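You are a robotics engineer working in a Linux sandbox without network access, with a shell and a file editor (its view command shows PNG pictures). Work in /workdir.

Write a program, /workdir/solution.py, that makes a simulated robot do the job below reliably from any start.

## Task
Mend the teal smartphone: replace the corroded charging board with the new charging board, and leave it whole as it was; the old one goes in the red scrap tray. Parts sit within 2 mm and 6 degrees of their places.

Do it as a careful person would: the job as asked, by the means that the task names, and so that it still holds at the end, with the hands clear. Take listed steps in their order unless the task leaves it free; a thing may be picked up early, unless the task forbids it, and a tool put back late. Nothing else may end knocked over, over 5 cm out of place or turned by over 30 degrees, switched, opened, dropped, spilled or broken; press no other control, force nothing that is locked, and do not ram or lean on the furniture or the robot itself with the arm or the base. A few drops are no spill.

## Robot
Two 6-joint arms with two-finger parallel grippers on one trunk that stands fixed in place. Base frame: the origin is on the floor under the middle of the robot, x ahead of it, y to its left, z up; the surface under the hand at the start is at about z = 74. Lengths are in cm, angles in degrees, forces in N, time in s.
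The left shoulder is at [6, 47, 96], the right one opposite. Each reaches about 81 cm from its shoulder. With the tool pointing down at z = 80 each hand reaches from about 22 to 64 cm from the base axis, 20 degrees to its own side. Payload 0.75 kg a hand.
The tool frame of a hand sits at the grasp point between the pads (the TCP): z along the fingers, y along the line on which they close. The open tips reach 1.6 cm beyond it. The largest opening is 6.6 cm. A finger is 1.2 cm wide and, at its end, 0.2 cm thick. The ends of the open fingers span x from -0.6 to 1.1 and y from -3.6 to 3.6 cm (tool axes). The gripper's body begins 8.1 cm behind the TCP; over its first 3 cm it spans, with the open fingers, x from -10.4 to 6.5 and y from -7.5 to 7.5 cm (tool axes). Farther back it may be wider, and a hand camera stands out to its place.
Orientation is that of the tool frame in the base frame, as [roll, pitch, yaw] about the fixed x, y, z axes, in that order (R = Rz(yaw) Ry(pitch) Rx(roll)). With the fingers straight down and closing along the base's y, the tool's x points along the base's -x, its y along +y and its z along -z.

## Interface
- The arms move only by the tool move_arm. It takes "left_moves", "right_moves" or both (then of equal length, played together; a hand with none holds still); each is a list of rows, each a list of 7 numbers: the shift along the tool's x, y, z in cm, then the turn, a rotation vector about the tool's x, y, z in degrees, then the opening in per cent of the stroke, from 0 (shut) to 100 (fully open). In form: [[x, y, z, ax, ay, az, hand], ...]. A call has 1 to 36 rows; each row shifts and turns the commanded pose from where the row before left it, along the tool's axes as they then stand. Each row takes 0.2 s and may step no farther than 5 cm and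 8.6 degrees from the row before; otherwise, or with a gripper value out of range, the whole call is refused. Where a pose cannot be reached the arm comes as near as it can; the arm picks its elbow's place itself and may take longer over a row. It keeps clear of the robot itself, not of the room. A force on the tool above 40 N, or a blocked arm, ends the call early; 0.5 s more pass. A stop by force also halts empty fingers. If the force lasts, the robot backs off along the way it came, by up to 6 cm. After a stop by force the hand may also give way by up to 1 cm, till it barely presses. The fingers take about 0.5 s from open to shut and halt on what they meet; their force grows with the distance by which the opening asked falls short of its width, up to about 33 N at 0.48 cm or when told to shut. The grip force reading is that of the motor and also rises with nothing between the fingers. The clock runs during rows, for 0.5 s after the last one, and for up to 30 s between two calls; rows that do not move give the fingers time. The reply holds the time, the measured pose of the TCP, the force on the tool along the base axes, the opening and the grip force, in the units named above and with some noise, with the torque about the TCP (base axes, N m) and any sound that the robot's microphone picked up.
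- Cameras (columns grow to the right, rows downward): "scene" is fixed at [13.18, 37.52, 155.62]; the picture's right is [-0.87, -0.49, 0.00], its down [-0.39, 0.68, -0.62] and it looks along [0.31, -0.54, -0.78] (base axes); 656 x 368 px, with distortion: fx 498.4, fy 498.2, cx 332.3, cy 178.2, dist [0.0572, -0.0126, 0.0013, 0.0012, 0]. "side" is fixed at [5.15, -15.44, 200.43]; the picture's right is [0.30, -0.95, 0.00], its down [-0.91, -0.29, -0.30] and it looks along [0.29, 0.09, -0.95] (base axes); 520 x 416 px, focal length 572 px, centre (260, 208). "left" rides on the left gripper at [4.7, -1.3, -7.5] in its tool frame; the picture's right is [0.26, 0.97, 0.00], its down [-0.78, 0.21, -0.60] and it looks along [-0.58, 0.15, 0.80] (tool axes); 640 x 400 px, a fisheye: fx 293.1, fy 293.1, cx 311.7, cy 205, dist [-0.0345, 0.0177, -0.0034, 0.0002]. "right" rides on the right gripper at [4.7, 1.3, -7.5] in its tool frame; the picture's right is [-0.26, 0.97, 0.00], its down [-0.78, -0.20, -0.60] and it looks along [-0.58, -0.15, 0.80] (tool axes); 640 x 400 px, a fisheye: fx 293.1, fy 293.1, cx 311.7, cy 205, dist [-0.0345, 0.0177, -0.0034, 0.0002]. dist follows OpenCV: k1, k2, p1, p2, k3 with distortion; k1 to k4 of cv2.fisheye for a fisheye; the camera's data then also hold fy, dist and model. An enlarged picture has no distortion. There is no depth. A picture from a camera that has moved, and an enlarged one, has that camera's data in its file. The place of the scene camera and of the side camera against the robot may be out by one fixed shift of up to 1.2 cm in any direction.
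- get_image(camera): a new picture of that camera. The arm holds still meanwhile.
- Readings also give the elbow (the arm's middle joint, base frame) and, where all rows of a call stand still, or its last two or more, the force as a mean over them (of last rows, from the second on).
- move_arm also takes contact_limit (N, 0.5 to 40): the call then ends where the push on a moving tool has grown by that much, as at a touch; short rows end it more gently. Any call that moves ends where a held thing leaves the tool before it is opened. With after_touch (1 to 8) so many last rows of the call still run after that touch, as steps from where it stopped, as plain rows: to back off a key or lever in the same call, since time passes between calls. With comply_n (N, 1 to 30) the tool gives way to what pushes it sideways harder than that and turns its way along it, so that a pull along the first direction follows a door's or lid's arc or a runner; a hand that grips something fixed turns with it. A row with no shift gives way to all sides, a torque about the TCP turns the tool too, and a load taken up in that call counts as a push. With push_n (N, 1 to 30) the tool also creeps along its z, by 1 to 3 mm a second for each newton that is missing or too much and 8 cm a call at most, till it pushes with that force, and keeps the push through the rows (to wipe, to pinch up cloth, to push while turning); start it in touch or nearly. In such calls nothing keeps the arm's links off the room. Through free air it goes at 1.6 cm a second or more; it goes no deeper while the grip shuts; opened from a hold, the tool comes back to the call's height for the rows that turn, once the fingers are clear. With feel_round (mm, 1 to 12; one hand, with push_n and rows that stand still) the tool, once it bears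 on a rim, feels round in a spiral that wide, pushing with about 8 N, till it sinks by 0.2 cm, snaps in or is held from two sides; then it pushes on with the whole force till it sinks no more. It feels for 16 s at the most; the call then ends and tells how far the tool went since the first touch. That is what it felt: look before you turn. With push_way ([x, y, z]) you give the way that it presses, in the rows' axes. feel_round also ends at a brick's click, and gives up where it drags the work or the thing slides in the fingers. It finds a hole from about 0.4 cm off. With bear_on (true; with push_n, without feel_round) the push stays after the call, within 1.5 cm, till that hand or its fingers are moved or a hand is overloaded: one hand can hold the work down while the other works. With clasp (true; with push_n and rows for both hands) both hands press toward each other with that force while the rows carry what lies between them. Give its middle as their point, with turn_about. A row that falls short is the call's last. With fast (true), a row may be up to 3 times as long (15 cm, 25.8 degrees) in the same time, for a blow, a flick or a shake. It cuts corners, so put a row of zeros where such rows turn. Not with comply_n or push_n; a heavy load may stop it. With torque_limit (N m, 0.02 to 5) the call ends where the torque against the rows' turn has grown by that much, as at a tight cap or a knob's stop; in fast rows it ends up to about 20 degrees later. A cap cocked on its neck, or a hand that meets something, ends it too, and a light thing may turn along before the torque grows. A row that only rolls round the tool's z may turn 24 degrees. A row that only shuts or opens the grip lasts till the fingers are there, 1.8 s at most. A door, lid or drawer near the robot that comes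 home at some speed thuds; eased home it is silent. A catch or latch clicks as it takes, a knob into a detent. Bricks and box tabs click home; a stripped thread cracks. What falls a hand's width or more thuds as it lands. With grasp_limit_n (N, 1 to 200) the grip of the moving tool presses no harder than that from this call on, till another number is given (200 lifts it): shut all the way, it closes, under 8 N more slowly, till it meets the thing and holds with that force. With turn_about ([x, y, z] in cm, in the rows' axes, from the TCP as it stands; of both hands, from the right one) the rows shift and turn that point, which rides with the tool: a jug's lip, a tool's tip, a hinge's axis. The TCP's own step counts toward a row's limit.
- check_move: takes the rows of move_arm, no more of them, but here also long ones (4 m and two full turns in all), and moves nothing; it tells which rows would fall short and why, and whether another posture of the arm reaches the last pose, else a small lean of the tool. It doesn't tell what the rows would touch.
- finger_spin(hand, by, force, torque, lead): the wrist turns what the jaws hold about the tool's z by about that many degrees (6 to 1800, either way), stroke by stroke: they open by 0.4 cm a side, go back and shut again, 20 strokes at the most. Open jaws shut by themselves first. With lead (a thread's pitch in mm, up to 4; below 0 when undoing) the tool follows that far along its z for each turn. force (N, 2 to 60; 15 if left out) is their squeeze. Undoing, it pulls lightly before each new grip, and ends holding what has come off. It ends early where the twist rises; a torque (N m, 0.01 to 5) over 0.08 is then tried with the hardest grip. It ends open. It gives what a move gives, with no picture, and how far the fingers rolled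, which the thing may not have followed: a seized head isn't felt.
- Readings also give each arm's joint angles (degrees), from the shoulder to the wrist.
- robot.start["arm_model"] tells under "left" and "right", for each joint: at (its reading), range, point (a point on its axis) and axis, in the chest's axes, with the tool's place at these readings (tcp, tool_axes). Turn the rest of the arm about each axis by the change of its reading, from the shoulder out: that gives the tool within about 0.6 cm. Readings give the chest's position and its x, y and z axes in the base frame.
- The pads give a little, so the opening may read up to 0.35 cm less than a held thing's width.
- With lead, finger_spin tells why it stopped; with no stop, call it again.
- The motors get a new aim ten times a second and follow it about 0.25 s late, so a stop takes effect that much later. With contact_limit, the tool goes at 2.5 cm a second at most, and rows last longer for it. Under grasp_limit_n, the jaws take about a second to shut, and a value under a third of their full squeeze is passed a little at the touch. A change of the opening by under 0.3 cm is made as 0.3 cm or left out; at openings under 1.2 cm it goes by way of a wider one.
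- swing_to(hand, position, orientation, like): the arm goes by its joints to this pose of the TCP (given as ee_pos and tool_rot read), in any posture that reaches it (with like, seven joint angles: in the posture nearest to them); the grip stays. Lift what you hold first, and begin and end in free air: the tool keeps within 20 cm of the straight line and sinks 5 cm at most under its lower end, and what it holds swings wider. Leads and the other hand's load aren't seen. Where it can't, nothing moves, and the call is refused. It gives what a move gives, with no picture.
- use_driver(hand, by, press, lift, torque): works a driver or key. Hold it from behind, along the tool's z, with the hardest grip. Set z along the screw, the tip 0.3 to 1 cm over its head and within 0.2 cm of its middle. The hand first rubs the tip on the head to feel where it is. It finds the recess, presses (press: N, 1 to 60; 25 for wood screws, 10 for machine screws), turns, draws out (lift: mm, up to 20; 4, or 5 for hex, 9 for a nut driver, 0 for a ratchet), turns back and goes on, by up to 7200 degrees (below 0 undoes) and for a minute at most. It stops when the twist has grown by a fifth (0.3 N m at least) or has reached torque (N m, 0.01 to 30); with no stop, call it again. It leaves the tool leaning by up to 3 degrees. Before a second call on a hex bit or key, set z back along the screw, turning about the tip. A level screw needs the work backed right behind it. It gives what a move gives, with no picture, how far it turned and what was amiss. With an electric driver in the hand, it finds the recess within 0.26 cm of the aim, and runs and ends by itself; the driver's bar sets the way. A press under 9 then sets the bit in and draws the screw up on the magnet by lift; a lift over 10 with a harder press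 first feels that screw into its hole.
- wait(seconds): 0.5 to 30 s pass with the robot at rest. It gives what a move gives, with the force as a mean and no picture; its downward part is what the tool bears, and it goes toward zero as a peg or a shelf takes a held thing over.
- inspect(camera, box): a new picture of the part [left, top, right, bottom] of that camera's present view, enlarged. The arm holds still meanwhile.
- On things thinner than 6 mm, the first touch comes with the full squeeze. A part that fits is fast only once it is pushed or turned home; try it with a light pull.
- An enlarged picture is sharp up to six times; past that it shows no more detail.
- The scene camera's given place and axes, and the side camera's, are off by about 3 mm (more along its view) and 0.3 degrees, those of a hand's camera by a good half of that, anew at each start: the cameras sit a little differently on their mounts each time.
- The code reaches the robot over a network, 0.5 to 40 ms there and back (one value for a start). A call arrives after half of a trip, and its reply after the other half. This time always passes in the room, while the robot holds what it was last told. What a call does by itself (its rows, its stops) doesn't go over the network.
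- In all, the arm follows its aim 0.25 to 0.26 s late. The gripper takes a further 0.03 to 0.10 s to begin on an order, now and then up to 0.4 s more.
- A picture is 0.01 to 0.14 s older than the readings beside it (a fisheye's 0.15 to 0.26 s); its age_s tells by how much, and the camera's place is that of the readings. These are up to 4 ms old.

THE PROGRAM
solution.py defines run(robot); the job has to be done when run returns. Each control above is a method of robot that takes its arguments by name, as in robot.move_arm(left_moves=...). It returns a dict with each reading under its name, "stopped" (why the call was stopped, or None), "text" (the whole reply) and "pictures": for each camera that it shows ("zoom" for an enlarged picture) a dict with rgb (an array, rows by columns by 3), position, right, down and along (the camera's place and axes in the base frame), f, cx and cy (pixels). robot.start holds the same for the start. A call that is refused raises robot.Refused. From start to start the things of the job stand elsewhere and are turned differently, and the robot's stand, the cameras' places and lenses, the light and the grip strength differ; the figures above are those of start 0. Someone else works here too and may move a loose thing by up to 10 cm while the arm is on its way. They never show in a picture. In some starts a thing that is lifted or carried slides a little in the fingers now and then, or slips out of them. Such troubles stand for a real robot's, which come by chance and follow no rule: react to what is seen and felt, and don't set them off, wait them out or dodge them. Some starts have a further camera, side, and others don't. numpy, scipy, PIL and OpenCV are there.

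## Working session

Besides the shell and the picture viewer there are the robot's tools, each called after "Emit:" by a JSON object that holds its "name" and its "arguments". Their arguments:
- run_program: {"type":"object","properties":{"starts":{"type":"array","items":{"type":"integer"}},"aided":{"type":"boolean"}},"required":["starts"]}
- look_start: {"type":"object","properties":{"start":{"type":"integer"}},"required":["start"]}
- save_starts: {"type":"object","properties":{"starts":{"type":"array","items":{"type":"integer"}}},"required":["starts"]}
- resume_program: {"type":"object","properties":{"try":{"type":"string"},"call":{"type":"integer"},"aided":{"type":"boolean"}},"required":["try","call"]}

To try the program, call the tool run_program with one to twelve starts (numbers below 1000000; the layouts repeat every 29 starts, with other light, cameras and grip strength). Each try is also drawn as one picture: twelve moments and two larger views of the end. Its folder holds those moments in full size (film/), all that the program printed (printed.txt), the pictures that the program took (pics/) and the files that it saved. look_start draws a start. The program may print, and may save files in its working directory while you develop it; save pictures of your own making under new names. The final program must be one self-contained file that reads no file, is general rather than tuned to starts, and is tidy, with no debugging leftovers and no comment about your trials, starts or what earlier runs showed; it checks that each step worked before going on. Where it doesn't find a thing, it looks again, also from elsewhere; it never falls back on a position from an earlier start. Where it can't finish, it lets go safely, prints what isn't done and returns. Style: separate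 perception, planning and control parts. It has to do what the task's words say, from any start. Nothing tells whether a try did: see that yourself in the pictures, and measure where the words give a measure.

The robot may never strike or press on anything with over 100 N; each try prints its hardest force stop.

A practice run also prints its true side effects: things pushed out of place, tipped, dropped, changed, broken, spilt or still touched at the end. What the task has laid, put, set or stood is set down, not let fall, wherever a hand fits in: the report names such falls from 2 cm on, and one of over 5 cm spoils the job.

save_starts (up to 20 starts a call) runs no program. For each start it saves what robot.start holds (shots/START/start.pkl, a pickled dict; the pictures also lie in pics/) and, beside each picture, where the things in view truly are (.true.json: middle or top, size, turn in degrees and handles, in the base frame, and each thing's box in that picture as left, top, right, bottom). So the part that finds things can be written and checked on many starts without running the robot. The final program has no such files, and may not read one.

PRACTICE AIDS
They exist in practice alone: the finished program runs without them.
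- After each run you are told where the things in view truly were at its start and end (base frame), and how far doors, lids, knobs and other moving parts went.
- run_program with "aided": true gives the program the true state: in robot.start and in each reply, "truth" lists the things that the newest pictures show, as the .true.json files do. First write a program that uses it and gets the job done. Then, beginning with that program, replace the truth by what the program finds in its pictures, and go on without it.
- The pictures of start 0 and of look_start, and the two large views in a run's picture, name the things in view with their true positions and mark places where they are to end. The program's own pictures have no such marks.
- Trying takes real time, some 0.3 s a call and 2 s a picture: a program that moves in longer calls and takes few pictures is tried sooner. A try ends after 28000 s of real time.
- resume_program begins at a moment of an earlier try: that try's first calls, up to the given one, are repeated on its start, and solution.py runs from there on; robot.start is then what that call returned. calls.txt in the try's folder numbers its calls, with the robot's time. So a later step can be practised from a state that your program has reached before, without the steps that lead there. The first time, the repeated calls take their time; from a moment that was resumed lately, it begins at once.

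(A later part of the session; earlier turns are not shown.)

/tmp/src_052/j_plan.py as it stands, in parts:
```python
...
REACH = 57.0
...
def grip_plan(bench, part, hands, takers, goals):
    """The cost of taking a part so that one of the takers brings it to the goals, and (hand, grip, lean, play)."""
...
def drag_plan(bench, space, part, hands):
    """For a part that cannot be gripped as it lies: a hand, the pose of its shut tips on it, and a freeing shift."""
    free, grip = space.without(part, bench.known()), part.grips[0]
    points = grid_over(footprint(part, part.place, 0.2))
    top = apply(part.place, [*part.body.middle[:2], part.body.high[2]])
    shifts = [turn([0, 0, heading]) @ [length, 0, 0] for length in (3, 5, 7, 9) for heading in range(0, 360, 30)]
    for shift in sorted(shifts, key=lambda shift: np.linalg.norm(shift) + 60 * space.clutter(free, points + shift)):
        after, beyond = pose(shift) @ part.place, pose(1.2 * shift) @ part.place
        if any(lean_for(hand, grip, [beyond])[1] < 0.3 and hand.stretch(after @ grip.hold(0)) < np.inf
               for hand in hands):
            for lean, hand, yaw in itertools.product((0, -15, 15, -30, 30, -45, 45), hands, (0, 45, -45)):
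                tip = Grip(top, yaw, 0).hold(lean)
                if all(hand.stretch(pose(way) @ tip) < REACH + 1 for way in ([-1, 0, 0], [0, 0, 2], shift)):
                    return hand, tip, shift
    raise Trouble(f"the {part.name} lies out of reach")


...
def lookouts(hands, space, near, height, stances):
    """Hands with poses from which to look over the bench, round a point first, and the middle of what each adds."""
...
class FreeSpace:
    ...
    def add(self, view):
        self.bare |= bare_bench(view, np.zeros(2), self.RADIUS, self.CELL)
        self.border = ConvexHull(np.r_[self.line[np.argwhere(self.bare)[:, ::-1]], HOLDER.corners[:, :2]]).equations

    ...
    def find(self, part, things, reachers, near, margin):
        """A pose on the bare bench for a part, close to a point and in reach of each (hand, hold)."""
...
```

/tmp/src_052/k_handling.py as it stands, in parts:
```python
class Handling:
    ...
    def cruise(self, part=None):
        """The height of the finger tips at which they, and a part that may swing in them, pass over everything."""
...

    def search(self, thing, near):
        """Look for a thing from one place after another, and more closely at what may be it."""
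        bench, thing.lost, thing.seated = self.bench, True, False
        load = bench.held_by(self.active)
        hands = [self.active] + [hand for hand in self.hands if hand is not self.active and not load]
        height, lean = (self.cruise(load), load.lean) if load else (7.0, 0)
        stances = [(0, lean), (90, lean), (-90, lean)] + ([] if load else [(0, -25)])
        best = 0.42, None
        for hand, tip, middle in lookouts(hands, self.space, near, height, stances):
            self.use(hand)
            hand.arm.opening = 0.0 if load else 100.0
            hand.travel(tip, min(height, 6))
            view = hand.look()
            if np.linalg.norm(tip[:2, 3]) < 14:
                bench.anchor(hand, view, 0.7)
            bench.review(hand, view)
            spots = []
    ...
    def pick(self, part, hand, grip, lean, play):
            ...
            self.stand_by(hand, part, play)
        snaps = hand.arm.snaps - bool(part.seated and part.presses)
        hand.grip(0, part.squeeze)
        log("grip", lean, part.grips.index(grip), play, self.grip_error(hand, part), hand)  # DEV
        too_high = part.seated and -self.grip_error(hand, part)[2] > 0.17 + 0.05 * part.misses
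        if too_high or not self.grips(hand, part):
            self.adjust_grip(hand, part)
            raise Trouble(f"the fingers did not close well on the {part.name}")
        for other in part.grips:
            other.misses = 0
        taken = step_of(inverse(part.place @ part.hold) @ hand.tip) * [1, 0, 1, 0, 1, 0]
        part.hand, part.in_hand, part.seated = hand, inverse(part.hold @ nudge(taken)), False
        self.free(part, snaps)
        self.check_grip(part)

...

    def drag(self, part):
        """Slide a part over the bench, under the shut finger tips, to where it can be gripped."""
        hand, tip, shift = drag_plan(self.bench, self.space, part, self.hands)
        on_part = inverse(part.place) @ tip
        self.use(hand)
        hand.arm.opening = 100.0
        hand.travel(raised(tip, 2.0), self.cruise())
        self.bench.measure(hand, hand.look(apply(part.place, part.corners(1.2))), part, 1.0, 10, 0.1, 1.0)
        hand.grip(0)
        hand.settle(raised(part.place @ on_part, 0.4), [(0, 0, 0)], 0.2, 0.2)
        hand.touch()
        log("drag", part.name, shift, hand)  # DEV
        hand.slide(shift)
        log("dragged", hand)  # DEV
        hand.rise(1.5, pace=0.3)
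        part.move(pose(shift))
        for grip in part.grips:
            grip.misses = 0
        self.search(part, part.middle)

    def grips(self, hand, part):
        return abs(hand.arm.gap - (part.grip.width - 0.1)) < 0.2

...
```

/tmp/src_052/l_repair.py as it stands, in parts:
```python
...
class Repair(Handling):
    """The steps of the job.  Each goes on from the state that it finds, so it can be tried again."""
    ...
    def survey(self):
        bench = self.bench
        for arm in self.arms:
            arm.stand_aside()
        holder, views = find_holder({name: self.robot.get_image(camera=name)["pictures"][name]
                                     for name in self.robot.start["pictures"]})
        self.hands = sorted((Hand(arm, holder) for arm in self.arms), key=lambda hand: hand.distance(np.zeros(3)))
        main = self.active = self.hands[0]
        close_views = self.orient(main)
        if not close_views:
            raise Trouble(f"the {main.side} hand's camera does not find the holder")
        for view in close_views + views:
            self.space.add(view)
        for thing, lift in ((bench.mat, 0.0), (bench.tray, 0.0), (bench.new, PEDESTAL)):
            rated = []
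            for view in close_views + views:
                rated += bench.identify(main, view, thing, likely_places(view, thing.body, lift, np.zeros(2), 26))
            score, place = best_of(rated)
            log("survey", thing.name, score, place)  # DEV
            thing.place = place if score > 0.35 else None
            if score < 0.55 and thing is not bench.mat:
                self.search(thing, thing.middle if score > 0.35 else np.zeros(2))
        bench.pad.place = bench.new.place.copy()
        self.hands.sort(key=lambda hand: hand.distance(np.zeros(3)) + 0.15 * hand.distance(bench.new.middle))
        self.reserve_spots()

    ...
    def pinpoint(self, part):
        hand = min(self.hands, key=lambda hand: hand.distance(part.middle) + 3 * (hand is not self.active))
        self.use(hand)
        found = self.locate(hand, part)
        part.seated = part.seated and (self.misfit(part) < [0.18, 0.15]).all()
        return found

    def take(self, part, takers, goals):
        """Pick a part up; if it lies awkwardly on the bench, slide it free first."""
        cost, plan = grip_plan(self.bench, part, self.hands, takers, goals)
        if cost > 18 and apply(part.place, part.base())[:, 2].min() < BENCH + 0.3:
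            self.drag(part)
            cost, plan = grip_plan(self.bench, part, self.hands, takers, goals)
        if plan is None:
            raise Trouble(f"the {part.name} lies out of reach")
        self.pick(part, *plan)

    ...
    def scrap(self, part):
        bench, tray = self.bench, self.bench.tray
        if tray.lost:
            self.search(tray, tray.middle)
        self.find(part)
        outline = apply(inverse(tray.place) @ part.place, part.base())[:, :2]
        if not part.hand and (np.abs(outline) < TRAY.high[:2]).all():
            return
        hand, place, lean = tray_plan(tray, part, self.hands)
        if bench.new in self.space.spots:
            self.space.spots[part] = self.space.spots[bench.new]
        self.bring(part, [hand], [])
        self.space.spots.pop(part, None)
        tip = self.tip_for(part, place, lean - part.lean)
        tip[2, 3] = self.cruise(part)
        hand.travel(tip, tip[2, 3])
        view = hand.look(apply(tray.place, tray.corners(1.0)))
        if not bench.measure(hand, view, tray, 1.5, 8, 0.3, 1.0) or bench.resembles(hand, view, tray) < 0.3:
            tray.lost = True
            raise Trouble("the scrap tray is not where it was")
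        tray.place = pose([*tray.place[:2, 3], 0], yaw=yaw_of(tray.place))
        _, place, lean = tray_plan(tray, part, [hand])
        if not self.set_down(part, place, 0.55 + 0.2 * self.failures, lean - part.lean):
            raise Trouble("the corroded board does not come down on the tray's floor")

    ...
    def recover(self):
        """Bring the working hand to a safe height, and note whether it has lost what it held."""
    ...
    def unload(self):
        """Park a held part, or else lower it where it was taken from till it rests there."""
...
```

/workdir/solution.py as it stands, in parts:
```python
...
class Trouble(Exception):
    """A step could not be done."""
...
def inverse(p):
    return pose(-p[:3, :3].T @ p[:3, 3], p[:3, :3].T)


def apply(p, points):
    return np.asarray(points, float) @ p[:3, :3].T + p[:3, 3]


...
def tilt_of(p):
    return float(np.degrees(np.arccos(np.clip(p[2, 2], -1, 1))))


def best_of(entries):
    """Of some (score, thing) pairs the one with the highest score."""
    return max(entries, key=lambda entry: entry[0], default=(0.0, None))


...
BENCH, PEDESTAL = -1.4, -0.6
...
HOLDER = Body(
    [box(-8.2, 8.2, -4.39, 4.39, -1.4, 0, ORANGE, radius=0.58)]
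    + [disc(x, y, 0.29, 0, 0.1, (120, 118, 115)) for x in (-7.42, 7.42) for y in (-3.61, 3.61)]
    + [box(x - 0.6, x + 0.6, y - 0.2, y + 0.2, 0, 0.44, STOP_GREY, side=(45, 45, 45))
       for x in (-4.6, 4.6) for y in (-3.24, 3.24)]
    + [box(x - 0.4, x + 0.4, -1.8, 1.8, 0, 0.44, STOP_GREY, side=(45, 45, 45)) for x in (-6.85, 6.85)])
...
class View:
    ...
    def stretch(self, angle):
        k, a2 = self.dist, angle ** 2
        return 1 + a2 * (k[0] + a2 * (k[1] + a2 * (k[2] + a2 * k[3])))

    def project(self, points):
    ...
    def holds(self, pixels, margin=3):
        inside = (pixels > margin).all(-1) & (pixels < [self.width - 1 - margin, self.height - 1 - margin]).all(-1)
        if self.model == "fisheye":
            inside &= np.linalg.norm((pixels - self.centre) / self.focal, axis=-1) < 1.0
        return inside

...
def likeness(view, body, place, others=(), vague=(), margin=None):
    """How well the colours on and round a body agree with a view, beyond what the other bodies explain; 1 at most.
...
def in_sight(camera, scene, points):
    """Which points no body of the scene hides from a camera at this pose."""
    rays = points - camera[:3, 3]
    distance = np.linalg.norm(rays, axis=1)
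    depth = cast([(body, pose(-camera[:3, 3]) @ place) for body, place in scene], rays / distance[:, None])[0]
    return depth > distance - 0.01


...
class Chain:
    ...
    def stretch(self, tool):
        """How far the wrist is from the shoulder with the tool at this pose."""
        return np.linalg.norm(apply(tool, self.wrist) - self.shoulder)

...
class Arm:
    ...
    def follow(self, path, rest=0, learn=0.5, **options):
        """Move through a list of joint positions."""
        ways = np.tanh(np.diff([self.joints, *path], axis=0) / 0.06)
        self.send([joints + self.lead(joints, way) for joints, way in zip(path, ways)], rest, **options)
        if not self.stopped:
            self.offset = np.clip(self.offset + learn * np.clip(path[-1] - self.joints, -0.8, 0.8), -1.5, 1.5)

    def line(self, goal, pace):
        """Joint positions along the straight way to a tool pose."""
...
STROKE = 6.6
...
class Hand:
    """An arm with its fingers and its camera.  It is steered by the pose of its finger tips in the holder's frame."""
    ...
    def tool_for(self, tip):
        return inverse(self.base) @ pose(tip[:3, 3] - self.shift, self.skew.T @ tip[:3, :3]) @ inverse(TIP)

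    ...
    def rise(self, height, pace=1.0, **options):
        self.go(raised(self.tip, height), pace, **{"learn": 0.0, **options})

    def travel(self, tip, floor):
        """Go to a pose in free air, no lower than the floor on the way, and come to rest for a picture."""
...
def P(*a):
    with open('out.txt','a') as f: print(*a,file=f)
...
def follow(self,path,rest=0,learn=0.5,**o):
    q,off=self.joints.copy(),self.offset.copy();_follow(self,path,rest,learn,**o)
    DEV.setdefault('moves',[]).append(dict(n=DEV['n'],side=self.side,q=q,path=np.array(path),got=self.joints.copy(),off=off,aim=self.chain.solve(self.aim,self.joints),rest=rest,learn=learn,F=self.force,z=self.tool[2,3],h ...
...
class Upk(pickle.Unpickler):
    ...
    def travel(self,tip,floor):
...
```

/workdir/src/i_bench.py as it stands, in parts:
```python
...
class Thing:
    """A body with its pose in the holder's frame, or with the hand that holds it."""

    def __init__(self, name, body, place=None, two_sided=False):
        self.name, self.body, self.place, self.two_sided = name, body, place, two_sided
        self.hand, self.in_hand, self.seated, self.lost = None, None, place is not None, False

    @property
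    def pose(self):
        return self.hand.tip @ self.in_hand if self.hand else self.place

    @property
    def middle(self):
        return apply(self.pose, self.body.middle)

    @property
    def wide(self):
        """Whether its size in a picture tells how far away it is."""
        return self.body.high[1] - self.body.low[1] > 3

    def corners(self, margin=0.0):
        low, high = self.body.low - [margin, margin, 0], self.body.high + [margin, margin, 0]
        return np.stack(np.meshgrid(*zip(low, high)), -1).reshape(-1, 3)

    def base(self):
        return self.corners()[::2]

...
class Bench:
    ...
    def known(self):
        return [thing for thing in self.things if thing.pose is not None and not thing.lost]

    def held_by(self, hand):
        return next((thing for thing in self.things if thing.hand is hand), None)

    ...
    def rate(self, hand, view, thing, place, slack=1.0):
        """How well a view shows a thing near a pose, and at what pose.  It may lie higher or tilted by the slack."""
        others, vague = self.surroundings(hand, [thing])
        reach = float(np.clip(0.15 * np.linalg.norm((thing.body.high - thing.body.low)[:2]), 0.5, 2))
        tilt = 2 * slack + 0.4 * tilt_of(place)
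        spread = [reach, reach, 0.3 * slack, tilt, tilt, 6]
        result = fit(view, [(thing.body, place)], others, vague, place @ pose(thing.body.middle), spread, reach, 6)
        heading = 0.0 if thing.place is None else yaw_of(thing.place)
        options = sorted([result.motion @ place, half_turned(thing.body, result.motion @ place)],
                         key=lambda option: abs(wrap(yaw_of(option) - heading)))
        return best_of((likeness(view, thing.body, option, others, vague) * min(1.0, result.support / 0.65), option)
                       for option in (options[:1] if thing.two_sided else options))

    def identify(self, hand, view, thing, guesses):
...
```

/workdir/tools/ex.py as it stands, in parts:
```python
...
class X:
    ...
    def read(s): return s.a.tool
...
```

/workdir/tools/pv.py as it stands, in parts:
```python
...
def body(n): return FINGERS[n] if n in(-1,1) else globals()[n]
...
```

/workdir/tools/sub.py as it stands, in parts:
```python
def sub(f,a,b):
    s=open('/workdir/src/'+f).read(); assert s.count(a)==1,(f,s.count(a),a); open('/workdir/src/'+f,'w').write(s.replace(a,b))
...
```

```bash
cd /workdir && grep -n "search(" src/*.py && cat > /tmp/e.py <<'E'
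exec(open('/workdir/tools/sub.py').read())
sub('i_bench.py','''self.seated, self.lost = None, None, place is not None, False
''','''self.seated, self.lost = None, None, place is not None, False
        self.trail = []
''')
sub('i_bench.py','''    """A body with its pose in the holder's frame, or with the hand that holds it."""
''','''    """A body with its pose in the holder's frame, or with the hand that holds it.

    Its trail lists where it was lost, and then where it was thought to be found but was not.
    """
''')
sub('i_bench.py','''        return best_of((likeness(view, thing.body, option, others, vague) * min(1.0, result.support / 0.65), option)
                       for option in (options[:1] if thing.two_sided else options))
''','''        score, place = best_of((likeness(view, thing.body, option, others, vague), option)
                               for option in (options[:1] if thing.two_sided else options))
        return score * min(1.0, result.support / 0.65) - self.doubt(view, thing, place, others + vague), place

    def doubt(self, view, thing, place, scene):
        """What speaks against a pose: it is mostly hidden, far from where the thing was lost, or was wrong before."""
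        points = apply(place, thing.body.points)
        seen = in_sight(view.pose, scene, points) & view.holds(view.project(apply(inverse(view.pose), points)))
        gaps = [np.linalg.norm((apply(place, thing.body.middle) - spot)[:2]) for spot in thing.trail] or [0]
        return 0.6 * max(0.0, 0.6 - seen.mean()) + 0.006 * max(0.0, gaps[0] - 11) + 0.12 * np.less(gaps[1:], 1.5).sum()
''')
sub('k_handling.py','''    def search(self, thing, near):''','''    def search(self, thing):''')
sub('k_handling.py','''        load = bench.held_by(self.active)
        hands =''','''        thing.trail.append(np.zeros(3) if thing.place is None else thing.middle)
        load = bench.held_by(self.active)
        hands =''')
sub('k_handling.py','lookouts(hands, self.space, near, height','lookouts(hands, self.space, thing.trail[0], height')
sub('k_handling.py','''        for other in part.grips:
            other.misses = 0
''','''        part.start_afresh()
''')
sub('k_handling.py','''        for grip in part.grips:
            grip.misses = 0
        self.search(part, part.middle)''','''        part.start_afresh()
        self.search(part)''')
sub('i_bench.py','''    @property
    def over_holder(self):
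        return bool((np.abs(self.middle[:2]) < HOLDER.high[:2] + 1).all())
''','''    @property
    def over_holder(self):
        return bool((np.abs(self.middle[:2]) < HOLDER.high[:2] + 1).all())

    def start_afresh(self):
        self.trail = []
        for grip in self.grips:
            grip.misses = 0
''')
sub('l_repair.py','self.search(thing, thing.middle if score > 0.35 else np.zeros(2))','self.search(thing)')
sub('l_repair.py','''            self.search(part, part.middle)
            if part.over_holder:
                self.pinpoint(part)
''','''            self.search(part)
            if part.over_holder:
                self.pinpoint(part)
''')
sub('l_repair.py','self.search(tray, tray.middle)','self.search(tray)')
sub('l_repair.py','''        cost, plan = grip_plan(self.bench, part, self.hands, takers, goals)
        if cost > 18 and apply(part.place, part.base())[:, 2].min() < BENCH + 0.3:
            self.drag(part)
            cost, plan = grip_plan(self.bench, part, self.hands, takers, goals)
        if plan is None:
            raise''','''        cost, plan = grip_plan(self.bench, part, self.hands, takers, goals)
        if cost > 18 and apply(part.place, part.base())[:, 2].min() < BENCH + 0.3:
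            self.drag(part)
            cost, plan = grip_plan(self.bench, part, self.hands, takers, goals)
        if plan is None:
            part.lost = True
            raise''')
sub('j_plan.py','''                    return hand, tip, shift
    raise Trouble(f"the {part.name} lies out of reach")
''','''                    return hand, tip, shift
    return None
''')
sub('k_handling.py','''    def drag(self, part):
        """Slide a part over the bench, under the shut finger tips, to where it can be gripped."""
        hand, tip, shift = drag_plan(self.bench, self.space, part, self.hands)
''','''    def drag(self, part, hand, tip, shift):
        """Slide a part over the bench, under the shut finger tips, to where it can be gripped."""
''')
sub('l_repair.py','''        if cost > 18 and apply(part.place, part.base())[:, 2].min() < BENCH + 0.3:
            self.drag(part)
''','''        awkward = cost > 18 and apply(part.place, part.base())[:, 2].min() < BENCH + 0.3
        way = awkward and drag_plan(self.bench, self.space, part, self.hands)
        if way:
            self.drag(part, *way)
''')
E
python3 /tmp/e.py; cat > tools/hook_edge.py <<'E'
import sys
_G=Hand.travel.__globals__;_G['TRIES']=4
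_rng=np.random.default_rng(int(abs(job.robot.start['left_ee_pos'][0]*1000+job.robot.start['right_ee_pos'][1]*77)));_done=set()
def _drop(self,part):
    hand,B=part.hand,self.bench;_done.add(part.name);size=(part.body.high-part.body.low)[:2].min()
    for _ in range(200):
        o=[B.holder]*4+[t for t in(B.stack[-1],B.tray,B.mat,B.pad) if t is not part and t in B.known() and not t.hand and not t.seated];t=o[_rng.integers(len(o))]
        k=_rng.integers(2);s=_rng.choice([-1,1]);p=t.body.low+_rng.random(3)*(t.body.high-t.body.low)
        p[k]=t.body.middle[k]+s*((t.body.high-t.body.low)[k]/2+_rng.uniform(-0.1,0.45)*size);p=apply(t.pose,p)
        tip=pose([*p[:2],0],yaw=_rng.uniform(-20,20))@pose(-part.middle*[1,1,0])@hand.tip;tip[2,3]=self.cruise(part)
        if hand.stretch(tip)<REACH and np.linalg.norm(p[:2]-part.middle[:2])<16 and p[0]<6: break
    hand.rise(max(0,tip[2,3]-hand.tip[2,3]));path=hand.arm.line(hand.tool_for(tip),2.0)
    if len(path)>1: hand.arm.follow(path[:-1],learn=0.0)
    hand.arm.opening=min(100.,100*(part.grip.width+0.5)/STROKE);hand.arm.follow(path[-1:],learn=0.0,rest=2);hand.grip(0,hand.squeeze)
    raise Trouble(f'INJECTED slip of the {part.name}')
_park,_out,_att,_tipfor=Repair.park,Repair.take_out,Repair.attempt,Repair.tip_for
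def park(self,part,others=()):
    if part.name not in _done: _drop(self,part)
    return _park(self,part,others)
def tip_for(self,part,*a):
    if part.name not in _done: _drop(self,part)
    return _tipfor(self,part,*a)
def take_out(self,part):
    self.find(part)
    if not part.hand and part.name in _done and (tilt_of(part.place)>4 or part.middle[2]>-0.7): self.take(part,self.hands,[])
    return _out(self,part)
def attempt(self,step,*a):
    try: _att(self,step,*a)
    except Trouble as t:
        P('GAVE UP',t);self.recover()
        if a and a[0].hand: self.unload()
Repair.park,Repair.take_out,Repair.attempt,Repair.tip_for=park,take_out,attempt,tip_for
E
echo '{"hook":"hook_edge.py","stop":8}' > dev.json && tools/mk.sh && python3 -c "import solution" && python3 tools/names.py solution.py | grep -v "unused local"
```

```text
src/k_handling.py:59:    def search(self, thing, near):
src/k_handling.py:218:        self.search(part, part.middle)
src/l_repair.py:37:                self.search(thing, thing.middle if score > 0.35 else np.zeros(2))
src/l_repair.py:87:            self.search(part, part.middle)
src/l_repair.py:131:            self.search(tray, tray.middle)
unused globals ['finger', 'os', 'STOP_GREY', 'run']
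unused method Pk persistent_id
unused method Upk persistent_load
attrs never read {'__class__'}
long lines 11 max 299
```

Emit:
{"name": "run_program", "arguments": {"starts": [2047,2048,2049,2050,2051,2052,2053,2054], "aided": true}}

```text
start 2047: the program ran to its end; ended at 1394 s after 755 calls; force stops 0; side effects: none; picture: runs/053_start2047/film.png
truly, at the start (base frame, cm): new charging board middle [38.0, 13.0, 75.3], turned -90.0 degrees; smartphone frame middle [43.8, 0.5, 76.0], turned -90.0 degrees; teal back cover middle [43.8, 0.5, 76.3], turned -90.0 degrees; scrap top [48.5, 14.5, 74.4], turned -90.0 degrees; red scrap tray middle [48.5, 14.5, 75.1], turned -90.0 degrees; display module middle [40.5, -26.2, 75.3], turned -90.0 degrees; earpiece capsule middle [40.5, -32.3, 75.3], turned -90.0 degrees; round loudspeaker middle [51.0, -26.2, 75.4], turned -90.0 degrees; white torch lamp middle [40.5, -37.0, 75.4], turned -90.0 degrees
truly, at the end (base frame, cm): new charging board middle [38.0, 13.0, 75.3], turned -90.0 degrees; white battery middle [31.1, 10.6, 74.2], turned -89.0 degrees; square loudspeaker middle [33.1, 15.2, 74.4], turned -9.0 degrees; charging coil middle [31.9, 18.8, 74.3], turned -92.0 degrees; smartphone frame middle [43.8, 0.5, 76.0], turned -90.0 degrees; amber link cable middle [26.3, 12.0, 74.2], turned 1.0 degrees; connector guard middle [43.0, 6.0, 74.8], turned 175.0 degrees; teal back cover middle [29.0, 0.5, 74.5], turned -178.0 degrees; corroded charging board middle [42.2, 15.1, 74.2], turned -107.0 degrees; scrap top [48.5, 14.5, 74.4], turned -90.0 degrees; red scrap tray middle [48.5, 14.5, 75.1], turned -90.0 degrees; white torch lamp middle [40.5, -37.0, 75.4], turned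 -90.0 degrees; rubber keypad middle [40.5, -43.0, 75.4], turned -90.0 degrees; earpiece capsule middle [40.5, -32.3, 75.3], turned -90.0 degrees; display module middle [40.5, -26.2, 75.3], turned -90.0 degrees; grey chassis middle [53.0, -34.0, 75.7], turned -90.0 degrees
Trying again: INJECTED slip of the back cover.
Trying again: INJECTED slip of the charging coil.
Trying again: the fingers do not come down beside the charging coil.
Trying again: INJECTED slip of the connector guard.
Trying again: the connector guard is not to be seen.
Trying again: the connector guard is not to be seen.
Trying again: INJECTED slip of the loudspeaker.
Trying again: INJECTED slip of the battery.
Trying again: INJECTED slip of the link cable.
Trying again: INJECTED slip of the corroded board.
Trying again: the corroded board is not to be seen.
Trying again: the corroded board is not to be seen.

start 2048: the program ran to its end; ended at 1541 s after 822 calls; force stops 0; side effects: none; picture: runs/053_start2048/film.png
truly, at the start (base frame, cm): new charging board middle [38.0, 13.0, 75.3], turned -90.0 degrees; smartphone frame middle [43.8, 0.5, 76.0], turned -90.0 degrees; teal back cover middle [43.8, 0.5, 76.3], turned -90.0 degrees; scrap top [49.7, 12.4, 74.4], turned -112.0 degrees; display module middle [40.5, -26.2, 75.3], turned -90.0 degrees; earpiece capsule middle [40.5, -32.3, 75.3], turned -90.0 degrees; round loudspeaker middle [51.0, -26.2, 75.4], turned -90.0 degrees; white torch lamp middle [40.5, -37.0, 75.4], turned -90.0 degrees; red scrap tray middle [49.7, 12.4, 75.1], turned -112.0 degrees; grey chassis middle [53.0, -34.0, 75.7], turned -90.0 degrees; rubber keypad middle [40.5, -43.0, 75.4], turned -90.0 degrees; front housing middle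 [53.0, -43.0, 75.6], turned -90.0 degrees; smartphone leaflet middle [72.1, -3.2, 87.3], turned -84.0 degrees
truly, at the end (base frame, cm): new charging board middle [38.0, 13.0, 75.3], turned -90.0 degrees; white battery middle [30.8, -10.3, 74.2], turned -90.0 degrees; square loudspeaker middle [40.7, 6.4, 74.4], turned -107.0 degrees; charging coil middle [32.2, 18.1, 74.3], turned -90.0 degrees; smartphone frame middle [43.8, 0.5, 76.0], turned -90.0 degrees; connector guard middle [44.4, 6.3, 75.0], turned 28.0 degrees; teal back cover middle [29.0, 0.7, 74.5], turned -180.0 degrees; corroded charging board middle [34.2, 11.8, 74.3], turned -124.0 degrees; scrap top [49.7, 12.4, 74.4], turned -112.0 degrees; white torch lamp middle [40.5, -37.0, 75.4], turned -90.0 degrees; earpiece capsule middle [40.5, -32.3, 75.3], turned -90.0 degrees; rubber keypad middle [40.5, -43.0, 75.4], turned -90.0 degrees; display module middle [40.5, -26.2, 75.3], turned -90.0 degrees; grey chassis middle [53.0, -34.0, 75.7], turned -90.0 degrees; round loudspeaker middle [51.0, -26.2, 75.4], turned -90.0 degrees; front housing middle [53.0, -43.0, 75.6], turned -90.0 degrees
Trying again: INJECTED slip of the back cover.
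Trying again: INJECTED slip of the charging coil.
Trying again: INJECTED slip of the connector guard.
Trying again: the connector guard is not to be seen.
Trying again: the connector guard is not where it was.
Trying again: INJECTED slip of the loudspeaker.
Trying again: INJECTED slip of the battery.
Trying again: INJECTED slip of the link cable.
Trying again: the fingers did not close well on the link cable.
Trying again: the link cable is not where it was.
Trying again: INJECTED slip of the corroded board.
Trying again: the corroded board is not where it was.
Trying again: the corroded board is not to be seen.

start 2049: the program ran to its end; ended at 1632 s after 850 calls; force stops 0; side effects: none; picture: runs/053_start2049/film.png
truly, at the start (base frame, cm): new charging board middle [43.0, 3.0, 75.3], turned -90.0 degrees; smartphone frame middle [48.8, -9.5, 76.0], turned -90.0 degrees; teal back cover middle [48.8, -9.5, 76.3], turned -90.0 degrees; scrap top [52.5, 6.2, 74.4], turned -94.0 degrees; display module middle [45.5, -36.2, 75.3], turned -90.0 degrees; round loudspeaker middle [56.0, -36.2, 75.4], turned -90.0 degrees; white torch lamp middle [45.5, -47.0, 75.4], turned -90.0 degrees; red scrap tray middle [52.5, 6.2, 75.1], turned -94.0 degrees; grey chassis middle [58.0, -44.0, 75.7], turned -90.0 degrees; rubber keypad middle [45.5, -53.0, 75.4], turned -90.0 degrees
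truly, at the end (base frame, cm): new charging board middle [43.0, 3.0, 75.3], turned -90.0 degrees; white battery middle [44.1, -15.0, 75.1], turned -90.0 degrees; square loudspeaker middle [31.1, -19.2, 74.4], turned -90.0 degrees; charging coil middle [30.9, -1.3, 74.3], turned -89.0 degrees; smartphone frame middle [48.8, -9.5, 75.9], turned -90.0 degrees; amber link cable middle [48.0, -13.8, 75.7], turned 173.0 degrees; connector guard middle [39.2, -22.8, 74.2], turned -87.0 degrees; teal back cover middle [31.8, -26.2, 74.5], turned -91.0 degrees; corroded charging board middle [44.6, -12.6, 76.4], turned -92.0 degrees; scrap top [52.5, 6.2, 74.4], turned -94.0 degrees; display module middle [45.5, -36.2, 75.3], turned -90.0 degrees; round loudspeaker middle [56.0, -36.2, 75.4], turned -90.0 degrees; earpiece capsule middle [45.5, -42.3, 75.3], turned -90.0 degrees; grey chassis middle [58.0, -44.0, 75.7], turned -90.0 degrees; white torch lamp middle [45.5, -47.0, 75.4], turned -90.0 degrees; smartphone leaflet middle [75.5, -13.5, 87.3], turned -72.0 degrees
Trying again: INJECTED slip of the back cover.
Trying again: INJECTED slip of the charging coil.
Trying again: INJECTED slip of the connector guard.
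Trying again: the connector guard is not where it was.
Trying again: the connector guard is not where it was.
Trying again: INJECTED slip of the loudspeaker.
Trying again: INJECTED slip of the battery.
Trying again: the battery is not where it was.
Trying again: the fingers did not close well on the battery.
Trying again: INJECTED slip of the link cable.
Trying again: the link cable is not where it was.
Trying again: the link cable is not where it was.
Trying again: INJECTED slip of the corroded board.
Trying again: the corroded board is not to be seen.
Trying again: the corroded board is not to be seen.

start 2050: the program ran to its end; ended at 1013 s after 692 calls; force stops 1, the hardest at 40 N; side effects: none; picture: runs/053_start2050/film.png
truly, at the start (base frame, cm): new charging board middle [48.0, -2.0, 75.3], turned -90.0 degrees; smartphone frame middle [53.8, -14.5, 76.0], turned -90.0 degrees; teal back cover middle [53.8, -14.5, 76.3], turned -90.0 degrees; scrap top [57.2, -2.6, 74.4], turned 174.0 degrees; red scrap tray middle [57.2, -2.6, 75.1], turned 174.0 degrees; display module middle [50.5, -41.2, 75.3], turned -90.0 degrees; round loudspeaker middle [61.0, -41.2, 75.4], turned -90.0 degrees; white torch lamp middle [50.5, -52.0, 75.4], turned -90.0 degrees; grey chassis middle [63.0, -49.0, 75.7], turned -90.0 degrees
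truly, at the end (base frame, cm): new charging board middle [48.0, -2.0, 75.3], turned -90.0 degrees; white battery middle [40.4, -22.0, 74.2], turned -90.0 degrees; square loudspeaker middle [46.5, -11.0, 76.1], turned -71.0 degrees; charging coil middle [41.3, -6.1, 74.3], turned -90.0 degrees; smartphone frame middle [53.8, -14.5, 76.0], turned -90.0 degrees; amber link cable middle [54.1, -20.2, 74.2], turned 99.0 degrees; connector guard middle [35.9, -21.0, 74.2], turned -1.0 degrees; teal back cover middle [35.9, -14.5, 74.5], turned -90.0 degrees; corroded charging board middle [56.2, -1.2, 74.6], turned -91.0 degrees; scrap top [57.4, -2.3, 74.4], turned 175.0 degrees; red scrap tray middle [57.4, -2.3, 75.1], turned 175.0 degrees; smartphone leaflet middle [82.2, -19.0, 87.3], turned -95.0 degrees; display module middle [50.5, -41.2, 75.3], turned -90.0 degrees; round loudspeaker middle [61.0, -41.2, 75.4], turned -90.0 degrees; earpiece capsule middle [50.5, -47.3, 75.3], turned -90.0 degrees
Trying again: INJECTED slip of the back cover.
Trying again: INJECTED slip of the charging coil.
Trying again: INJECTED slip of the connector guard.
Trying again: INJECTED slip of the loudspeaker.
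Trying again: INJECTED slip of the battery.
Trying again: INJECTED slip of the link cable.
Trying again: the fingers do not come down beside the link cable.
Trying again: the fingers do not come down beside the link cable.
Trying again: INJECTED slip of the corroded board.
Trying again: the right arm stopped in row 3 (right hand): the force on the tool passed its limit at 40 N (the readings are from after the stop); the commanded pose is now the measured one.

start 2051: the program ran to its end; ended at 1256 s after 670 calls; force stops 0; side effects: none; picture: runs/053_start2051/film.png
truly, at the start (base frame, cm): new charging board middle [43.0, 8.0, 75.3], turned -90.0 degrees; smartphone frame middle [48.8, -4.5, 76.0], turned -90.0 degrees; teal back cover middle [48.8, -4.5, 76.3], turned -90.0 degrees; scrap top [53.5, 9.5, 74.4], turned -90.0 degrees; display module middle [45.5, -31.2, 75.3], turned -90.0 degrees; earpiece capsule middle [45.5, -37.3, 75.3], turned -90.0 degrees; round loudspeaker middle [56.0, -31.2, 75.4], turned -90.0 degrees; white torch lamp middle [45.5, -42.0, 75.4], turned -90.0 degrees; red scrap tray middle [53.5, 9.5, 75.1], turned -90.0 degrees
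truly, at the end (base frame, cm): new charging board middle [43.0, 8.0, 75.3], turned -90.0 degrees; white battery middle [31.6, 0.1, 74.6], turned -89.0 degrees; square loudspeaker middle [34.2, 1.5, 74.3], turned 22.0 degrees; charging coil middle [36.9, -15.9, 74.3], turned -90.0 degrees; smartphone frame middle [48.8, -4.5, 76.0], turned -90.0 degrees; amber link cable middle [29.7, -14.4, 74.2], turned 91.0 degrees; connector guard middle [31.2, -4.1, 74.2], turned -80.0 degrees; teal back cover middle [31.6, -8.4, 74.5], turned -90.0 degrees; corroded charging board middle [38.4, -10.7, 74.6], turned -113.0 degrees; scrap top [53.5, 9.5, 74.4], turned -90.0 degrees; red scrap tray middle [53.5, 9.5, 75.1], turned -90.0 degrees; display module middle [45.5, -31.2, 75.3], turned -90.0 degrees; round loudspeaker middle [56.0, -31.2, 75.4], turned -90.0 degrees; earpiece capsule middle [45.5, -37.3, 75.3], turned -90.0 degrees; smartphone leaflet middle [77.3, -7.0, 87.3], turned -97.0 degrees; grey chassis middle [58.0, -39.0, 75.7], turned -90.0 degrees
Trying again: INJECTED slip of the back cover.
Trying again: the fingers did not close well on the charging coil.
Trying again: INJECTED slip of the charging coil.
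Trying again: INJECTED slip of the connector guard.
Trying again: INJECTED slip of the loudspeaker.
Trying again: INJECTED slip of the battery.
Trying again: INJECTED slip of the link cable.
Trying again: INJECTED slip of the corroded board.
Trying again: the corroded board is not to be seen.
Trying again: the corroded board is not to be seen.

start 2052: the program ran to its end; ended at 1116 s after 712 calls; force stops 0; side effects: none; picture: runs/053_start2052/film.png
truly, at the start (base frame, cm): new charging board middle [43.0, 3.0, 75.3], turned -90.0 degrees; smartphone frame middle [48.8, -9.5, 76.0], turned -90.0 degrees; teal back cover middle [48.8, -9.5, 76.3], turned -90.0 degrees; scrap top [52.6, 2.9, 74.4], turned -56.0 degrees; display module middle [45.5, -36.2, 75.3], turned -90.0 degrees; red scrap tray middle [52.6, 2.9, 75.1], turned -56.0 degrees; earpiece capsule middle [45.5, -42.3, 75.3], turned -90.0 degrees; round loudspeaker middle [56.0, -36.2, 75.4], turned -90.0 degrees; white torch lamp middle [45.5, -47.0, 75.4], turned -90.0 degrees; grey chassis middle [58.0, -44.0, 75.7], turned -90.0 degrees
truly, at the end (base frame, cm): new charging board middle [43.0, 3.0, 75.3], turned -90.0 degrees; white battery middle [36.2, -1.8, 74.2], turned -88.0 degrees; square loudspeaker middle [44.0, -15.7, 74.4], turned 67.0 degrees; charging coil middle [36.2, -17.6, 74.3], turned -88.0 degrees; smartphone frame middle [48.8, -9.5, 76.0], turned -90.0 degrees; amber link cable middle [29.2, -16.0, 74.2], turned -90.0 degrees; connector guard middle [49.2, -15.1, 74.2], turned -92.0 degrees; teal back cover middle [31.3, -9.6, 74.5], turned -88.0 degrees; corroded charging board middle [53.3, 5.1, 74.6], turned -61.0 degrees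; scrap top [52.6, 2.9, 74.4], turned -56.0 degrees; red scrap tray middle [52.6, 2.9, 75.1], turned -56.0 degrees; smartphone leaflet middle [75.2, -12.6, 87.3], turned -96.0 degrees; round loudspeaker middle [56.0, -36.2, 75.4], turned -90.0 degrees; display module middle [45.5, -36.2, 75.3], turned -90.0 degrees
Trying again: INJECTED slip of the back cover.
Trying again: INJECTED slip of the charging coil.
Trying again: INJECTED slip of the connector guard.
Trying again: the connector guard is not to be seen.
Trying again: the connector guard is not to be seen.
Trying again: INJECTED slip of the loudspeaker.
Trying again: INJECTED slip of the battery.
Trying again: INJECTED slip of the link cable.
Trying again: INJECTED slip of the corroded board.

start 2053: the program ran to its end; ended at 2001 s after 1142 calls; force stops 0; side effects: none; picture: runs/053_start2053/film.png
truly, at the start (base frame, cm): new charging board middle [38.0, 8.0, 75.3], turned -90.0 degrees; smartphone frame middle [43.8, -4.5, 76.0], turned -90.0 degrees; teal back cover middle [43.8, -4.5, 76.3], turned -90.0 degrees; scrap top [47.9, 8.3, 74.4], turned 152.0 degrees; red scrap tray middle [47.9, 8.3, 75.1], turned 152.0 degrees; display module middle [40.5, -31.2, 75.3], turned -90.0 degrees; earpiece capsule middle [40.5, -37.3, 75.3], turned -90.0 degrees; round loudspeaker middle [51.0, -31.2, 75.4], turned -90.0 degrees; white torch lamp middle [40.5, -42.0, 75.4], turned -90.0 degrees
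truly, at the end (base frame, cm): new charging board middle [38.0, 8.0, 75.3], turned -90.0 degrees; white battery middle [31.1, -11.3, 75.0], turned -82.0 degrees; square loudspeaker middle [33.1, -4.2, 74.9], turned 90.0 degrees; charging coil middle [33.3, -4.4, 74.3], turned -90.0 degrees; smartphone frame middle [43.8, -4.5, 75.9], turned -90.0 degrees; amber link cable middle [29.1, -21.0, 74.2], turned -92.0 degrees; connector guard middle [34.5, 0.2, 74.2], turned -5.0 degrees; teal back cover middle [38.4, -10.9, 76.4], turned -102.0 degrees; corroded charging board middle [42.5, -6.1, 76.1], turned -110.0 degrees; scrap top [47.9, 8.3, 74.4], turned 152.0 degrees; display module middle [40.5, -31.2, 75.3], turned -90.0 degrees; earpiece capsule middle [40.5, -37.3, 75.3], turned -90.0 degrees; white torch lamp middle [40.5, -42.0, 75.4], turned -90.0 degrees; rubber keypad middle [40.5, -48.0, 75.4], turned -90.0 degrees; round loudspeaker middle [51.0, -31.2, 75.4], turned -90.0 degrees; grey chassis middle [53.0, -39.0, 75.7], turned -90.0 degrees
Trying again: INJECTED slip of the back cover.
Trying again: the fingers did not close well on the back cover.
Trying again: the holder is not to be seen.
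Trying again: the fingers did not close well on the charging coil.
Trying again: INJECTED slip of the charging coil.
Trying again: the charging coil is not to be seen.
Trying again: the fingers did not close well on the connector guard.
Trying again: INJECTED slip of the connector guard.
Trying again: the connector guard is not to be seen.
Trying again: INJECTED slip of the loudspeaker.
Trying again: the loudspeaker is not to be seen.
Trying again: the loudspeaker is not where it was.
Trying again: INJECTED slip of the battery.
Trying again: the battery is not where it was.
Trying again: INJECTED slip of the link cable.
Trying again: INJECTED slip of the corroded board.
Trying again: the fingers did not close well on the corroded board.
Trying again: the corroded board is not to be seen.

start 2054: the program ran to its end; ended at 778 s after 554 calls; force stops 0; side effects: none; picture: runs/053_start2054/film.png
truly, at the start (base frame, cm): new charging board middle [38.0, 13.0, 75.3], turned -90.0 degrees; smartphone frame middle [43.8, 0.5, 76.0], turned -90.0 degrees; teal back cover middle [43.8, 0.5, 76.3], turned -90.0 degrees; scrap top [48.5, 14.5, 74.4], turned -90.0 degrees; display module middle [40.5, -26.2, 75.3], turned -90.0 degrees; earpiece capsule middle [40.5, -32.3, 75.3], turned -90.0 degrees; round loudspeaker middle [51.0, -26.2, 75.4], turned -90.0 degrees; red scrap tray middle [48.5, 14.5, 75.1], turned -90.0 degrees; white torch lamp middle [40.5, -37.0, 75.4], turned -90.0 degrees; grey chassis middle [53.0, -34.0, 75.7], turned -90.0 degrees; rubber keypad middle [40.5, -43.0, 75.4], turned -90.0 degrees; smartphone leaflet middle [71.2, -3.4, 87.3], turned -84.0 degrees; front housing middle [53.0, -43.0, 75.6], turned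 -90.0 degrees
truly, at the end (base frame, cm): new charging board middle [38.0, 13.0, 75.3], turned -90.0 degrees; white battery middle [31.5, -10.6, 74.2], turned -91.0 degrees; square loudspeaker middle [39.8, 20.1, 74.4], turned -90.0 degrees; charging coil middle [31.2, 21.3, 74.3], turned 1.0 degrees; smartphone frame middle [43.8, 0.5, 76.0], turned -90.0 degrees; amber link cable middle [30.0, 16.4, 74.2], turned -90.0 degrees; connector guard middle [40.0, 13.8, 74.6], turned -94.0 degrees; teal back cover middle [29.6, 0.7, 74.5], turned -178.0 degrees; corroded charging board middle [48.6, 14.8, 74.6], turned -90.0 degrees; scrap top [48.5, 15.0, 74.4], turned -88.0 degrees; red scrap tray middle [48.5, 15.0, 75.1], turned -88.0 degrees; white torch lamp middle [40.5, -37.0, 75.4], turned -90.0 degrees; rubber keypad middle [40.5, -43.0, 75.4], turned -90.0 degrees; earpiece capsule middle [40.5, -32.3, 75.3], turned -90.0 degrees; display module middle [40.5, -26.2, 75.3], turned -90.0 degrees; smartphone leaflet middle [71.2, -3.4, 87.3], turned -84.0 degrees
Trying again: INJECTED slip of the back cover.
Trying again: INJECTED slip of the charging coil.
Trying again: INJECTED slip of the connector guard.
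Trying again: the connector guard is not where it was.
Trying again: the connector guard is not where it was.
Trying again: INJECTED slip of the loudspeaker.
Trying again: INJECTED slip of the battery.
Trying again: INJECTED slip of the link cable.
Trying again: INJECTED slip of the corroded board.
```

```bash
cd /workdir; python3 tools/drops.py 053; grep -c "GAVE UP" runs/053*/out.txt
```

```text
start2047 41 back cover [-6.4 -2.2  0.6] {'tilt': 16} 
start2047 117 charging coil [-4.   5.8 -0.2] {'tilt': 21} t
start2047 200 connector guard [-0.8  5.5 -0.6] {'tilt': 90} ttt
start2047 389 loudspeaker [-11.4  13.5  -1. ] {'tilt': 0} 
start2047 416 battery [-9.1  0.  -0.1] {'tilt': 23} 
start2047 551 link cable [-10.    4.2   0. ] {'tilt': 6} 
start2047 618 corroded board [-1.6 14.6 -1.2] {'tilt': 180} ttt
start2048 29 back cover [1.5 4.9 1.4] {'tilt': 4} 
start2048 93 charging coil [-1.7  5.2 -0.2] {'tilt': 23} 
start2048 158 connector guard [ 0.6  5.8 -0.4] {'tilt': 90} ttt
start2048 371 loudspeaker [-3.1  5.9 -1. ] {'tilt': 0} 
start2048 397 battery [-8.8 -5.1 -0.2] {'tilt': 25} 
start2048 525 link cable [-9.4 -2.4  0.1] {'tilt': 7} tt
start2048 658 corroded board [-9.6 11.3 -1.1] {'tilt': 176} ttt
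start2049 36 back cover [-2.4 -4.6  0.3] {'tilt': 27} 
start2049 137 charging coil [-5.1  5.  -0.1] {'tilt': 23} 
start2049 215 connector guard [ -9.6 -13.3  -1.2] {'tilt': 0} ttt
start2049 281 loudspeaker [-7.6  1.   0.6] {'tilt': 23} 
start2049 347 battery [-2.2 -5.5 -0.3] {'tilt': 25} ttt
start2049 546 link cable [-0.8 -4.3  0.3] {'tilt': 17} ttt
start2049 691 corroded board [-4.2 -3.1  1. ] {'tilt': 11} ttt
start2050 41 back cover [-6.6 -3.4  0.3] {'tilt': 27} 
start2050 107 charging coil [-9.   2.  -0.2] {'tilt': 26} 
start2050 184 connector guard [-6.2 -3.4  0.5] {'tilt': 14} 
start2050 251 loudspeaker [-7.3  3.5  0.7] {'tilt': 90} 
start2050 326 battery [-8.8 -1.   0. ] {'tilt': 25} 
start2050 417 link cable [-0.7 -5.9 -1.2] {'tilt': 180} ttt
start2050 547 corroded board [-1.  -5.2 -0.1] {'tilt': 22} t
start2051 31 back cover [-6.1  3.5  0.5] {'tilt': 16} 
start2051 145 charging coil [ 1.5 -5.2 -0.2] {'tilt': 22} 
start2051 210 connector guard [-17.6   0.4  -1.2] {'tilt': 0} 
start2051 239 loudspeaker [-14.8   5.7  -1.1] {'tilt': 180} 
start2051 308 battery [-5.8 -5.5 -0.3] {'tilt': 25} 
start2051 425 link cable [-6.8 -2.9  0.3] {'tilt': 162} 
start2051 547 corroded board [-10.4  -6.2  -0.8] {'tilt': 156} ttt
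start2052 36 back cover [-4.1  3.7  0.3] {'tilt': 27} 
start2052 125 charging coil [-9.5  2.7 -0.1] {'tilt': 14} 
start2052 186 connector guard [ 0.6 -5.1 -0.5] {'tilt': 54} ttt
start2052 368 loudspeaker [-4.8 -6.2 -1. ] {'tilt': 0} 
start2052 393 battery [-12.   -4.4  -0.4] {'tilt': 5} 
start2052 508 link cable [-7.9 -2.5  0.2] {'tilt': 0} 
start2052 614 corroded board [ 1.6 -5.3 -0.1] {'tilt': 24} 
start2053 35 back cover [-4.9 -4.9  0.3] {'tilt': 26} ttt
start2053 166 charging coil [-7.9  0.3  0.4] {'tilt': 19} tt
start2053 364 connector guard [-9.3  4.7 -1.2] {'tilt': 180} tt
start2053 510 loudspeaker [-10.7   0.3  -0.5] {'tilt': 180} ttt
start2053 734 battery [-12.6  -6.8  -0.4] {'tilt': 16} t
start2053 917 link cable [ 0.4 -2.   0.9] {'tilt': 7} 
start2053 984 corroded board [-1.4 -2.   1.7] {'tilt': 28} ttt
start2054 32 back cover [-4.2  5.   0.3] {'tilt': 26} 
start2054 96 charging coil [-3.1  4.1  0.2] {'tilt': 32} 
start2054 161 connector guard [-3.8 13.3 -0.8] {'tilt': 0} tt
start2054 229 loudspeaker [-13.9  -4.6  -0.2] {'tilt': 0} 
start2054 293 battery [-11.2  -6.9  -0.6] {'tilt': 17} 
start2054 431 link cable [0.  3.4 0.5] {'tilt': 17} 
start2054 515 corroded board [-9.8 -0.4 -1.2] {'tilt': 0} 
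runs/053_start2047/out.txt:2
runs/053_start2048/out.txt:2
runs/053_start2049/out.txt:4
runs/053_start2050/out.txt:1
runs/053_start2051/out.txt:1
runs/053_start2052/out.txt:1
runs/053_start2053/out.txt:5
runs/053_start2054/out.txt:0
```

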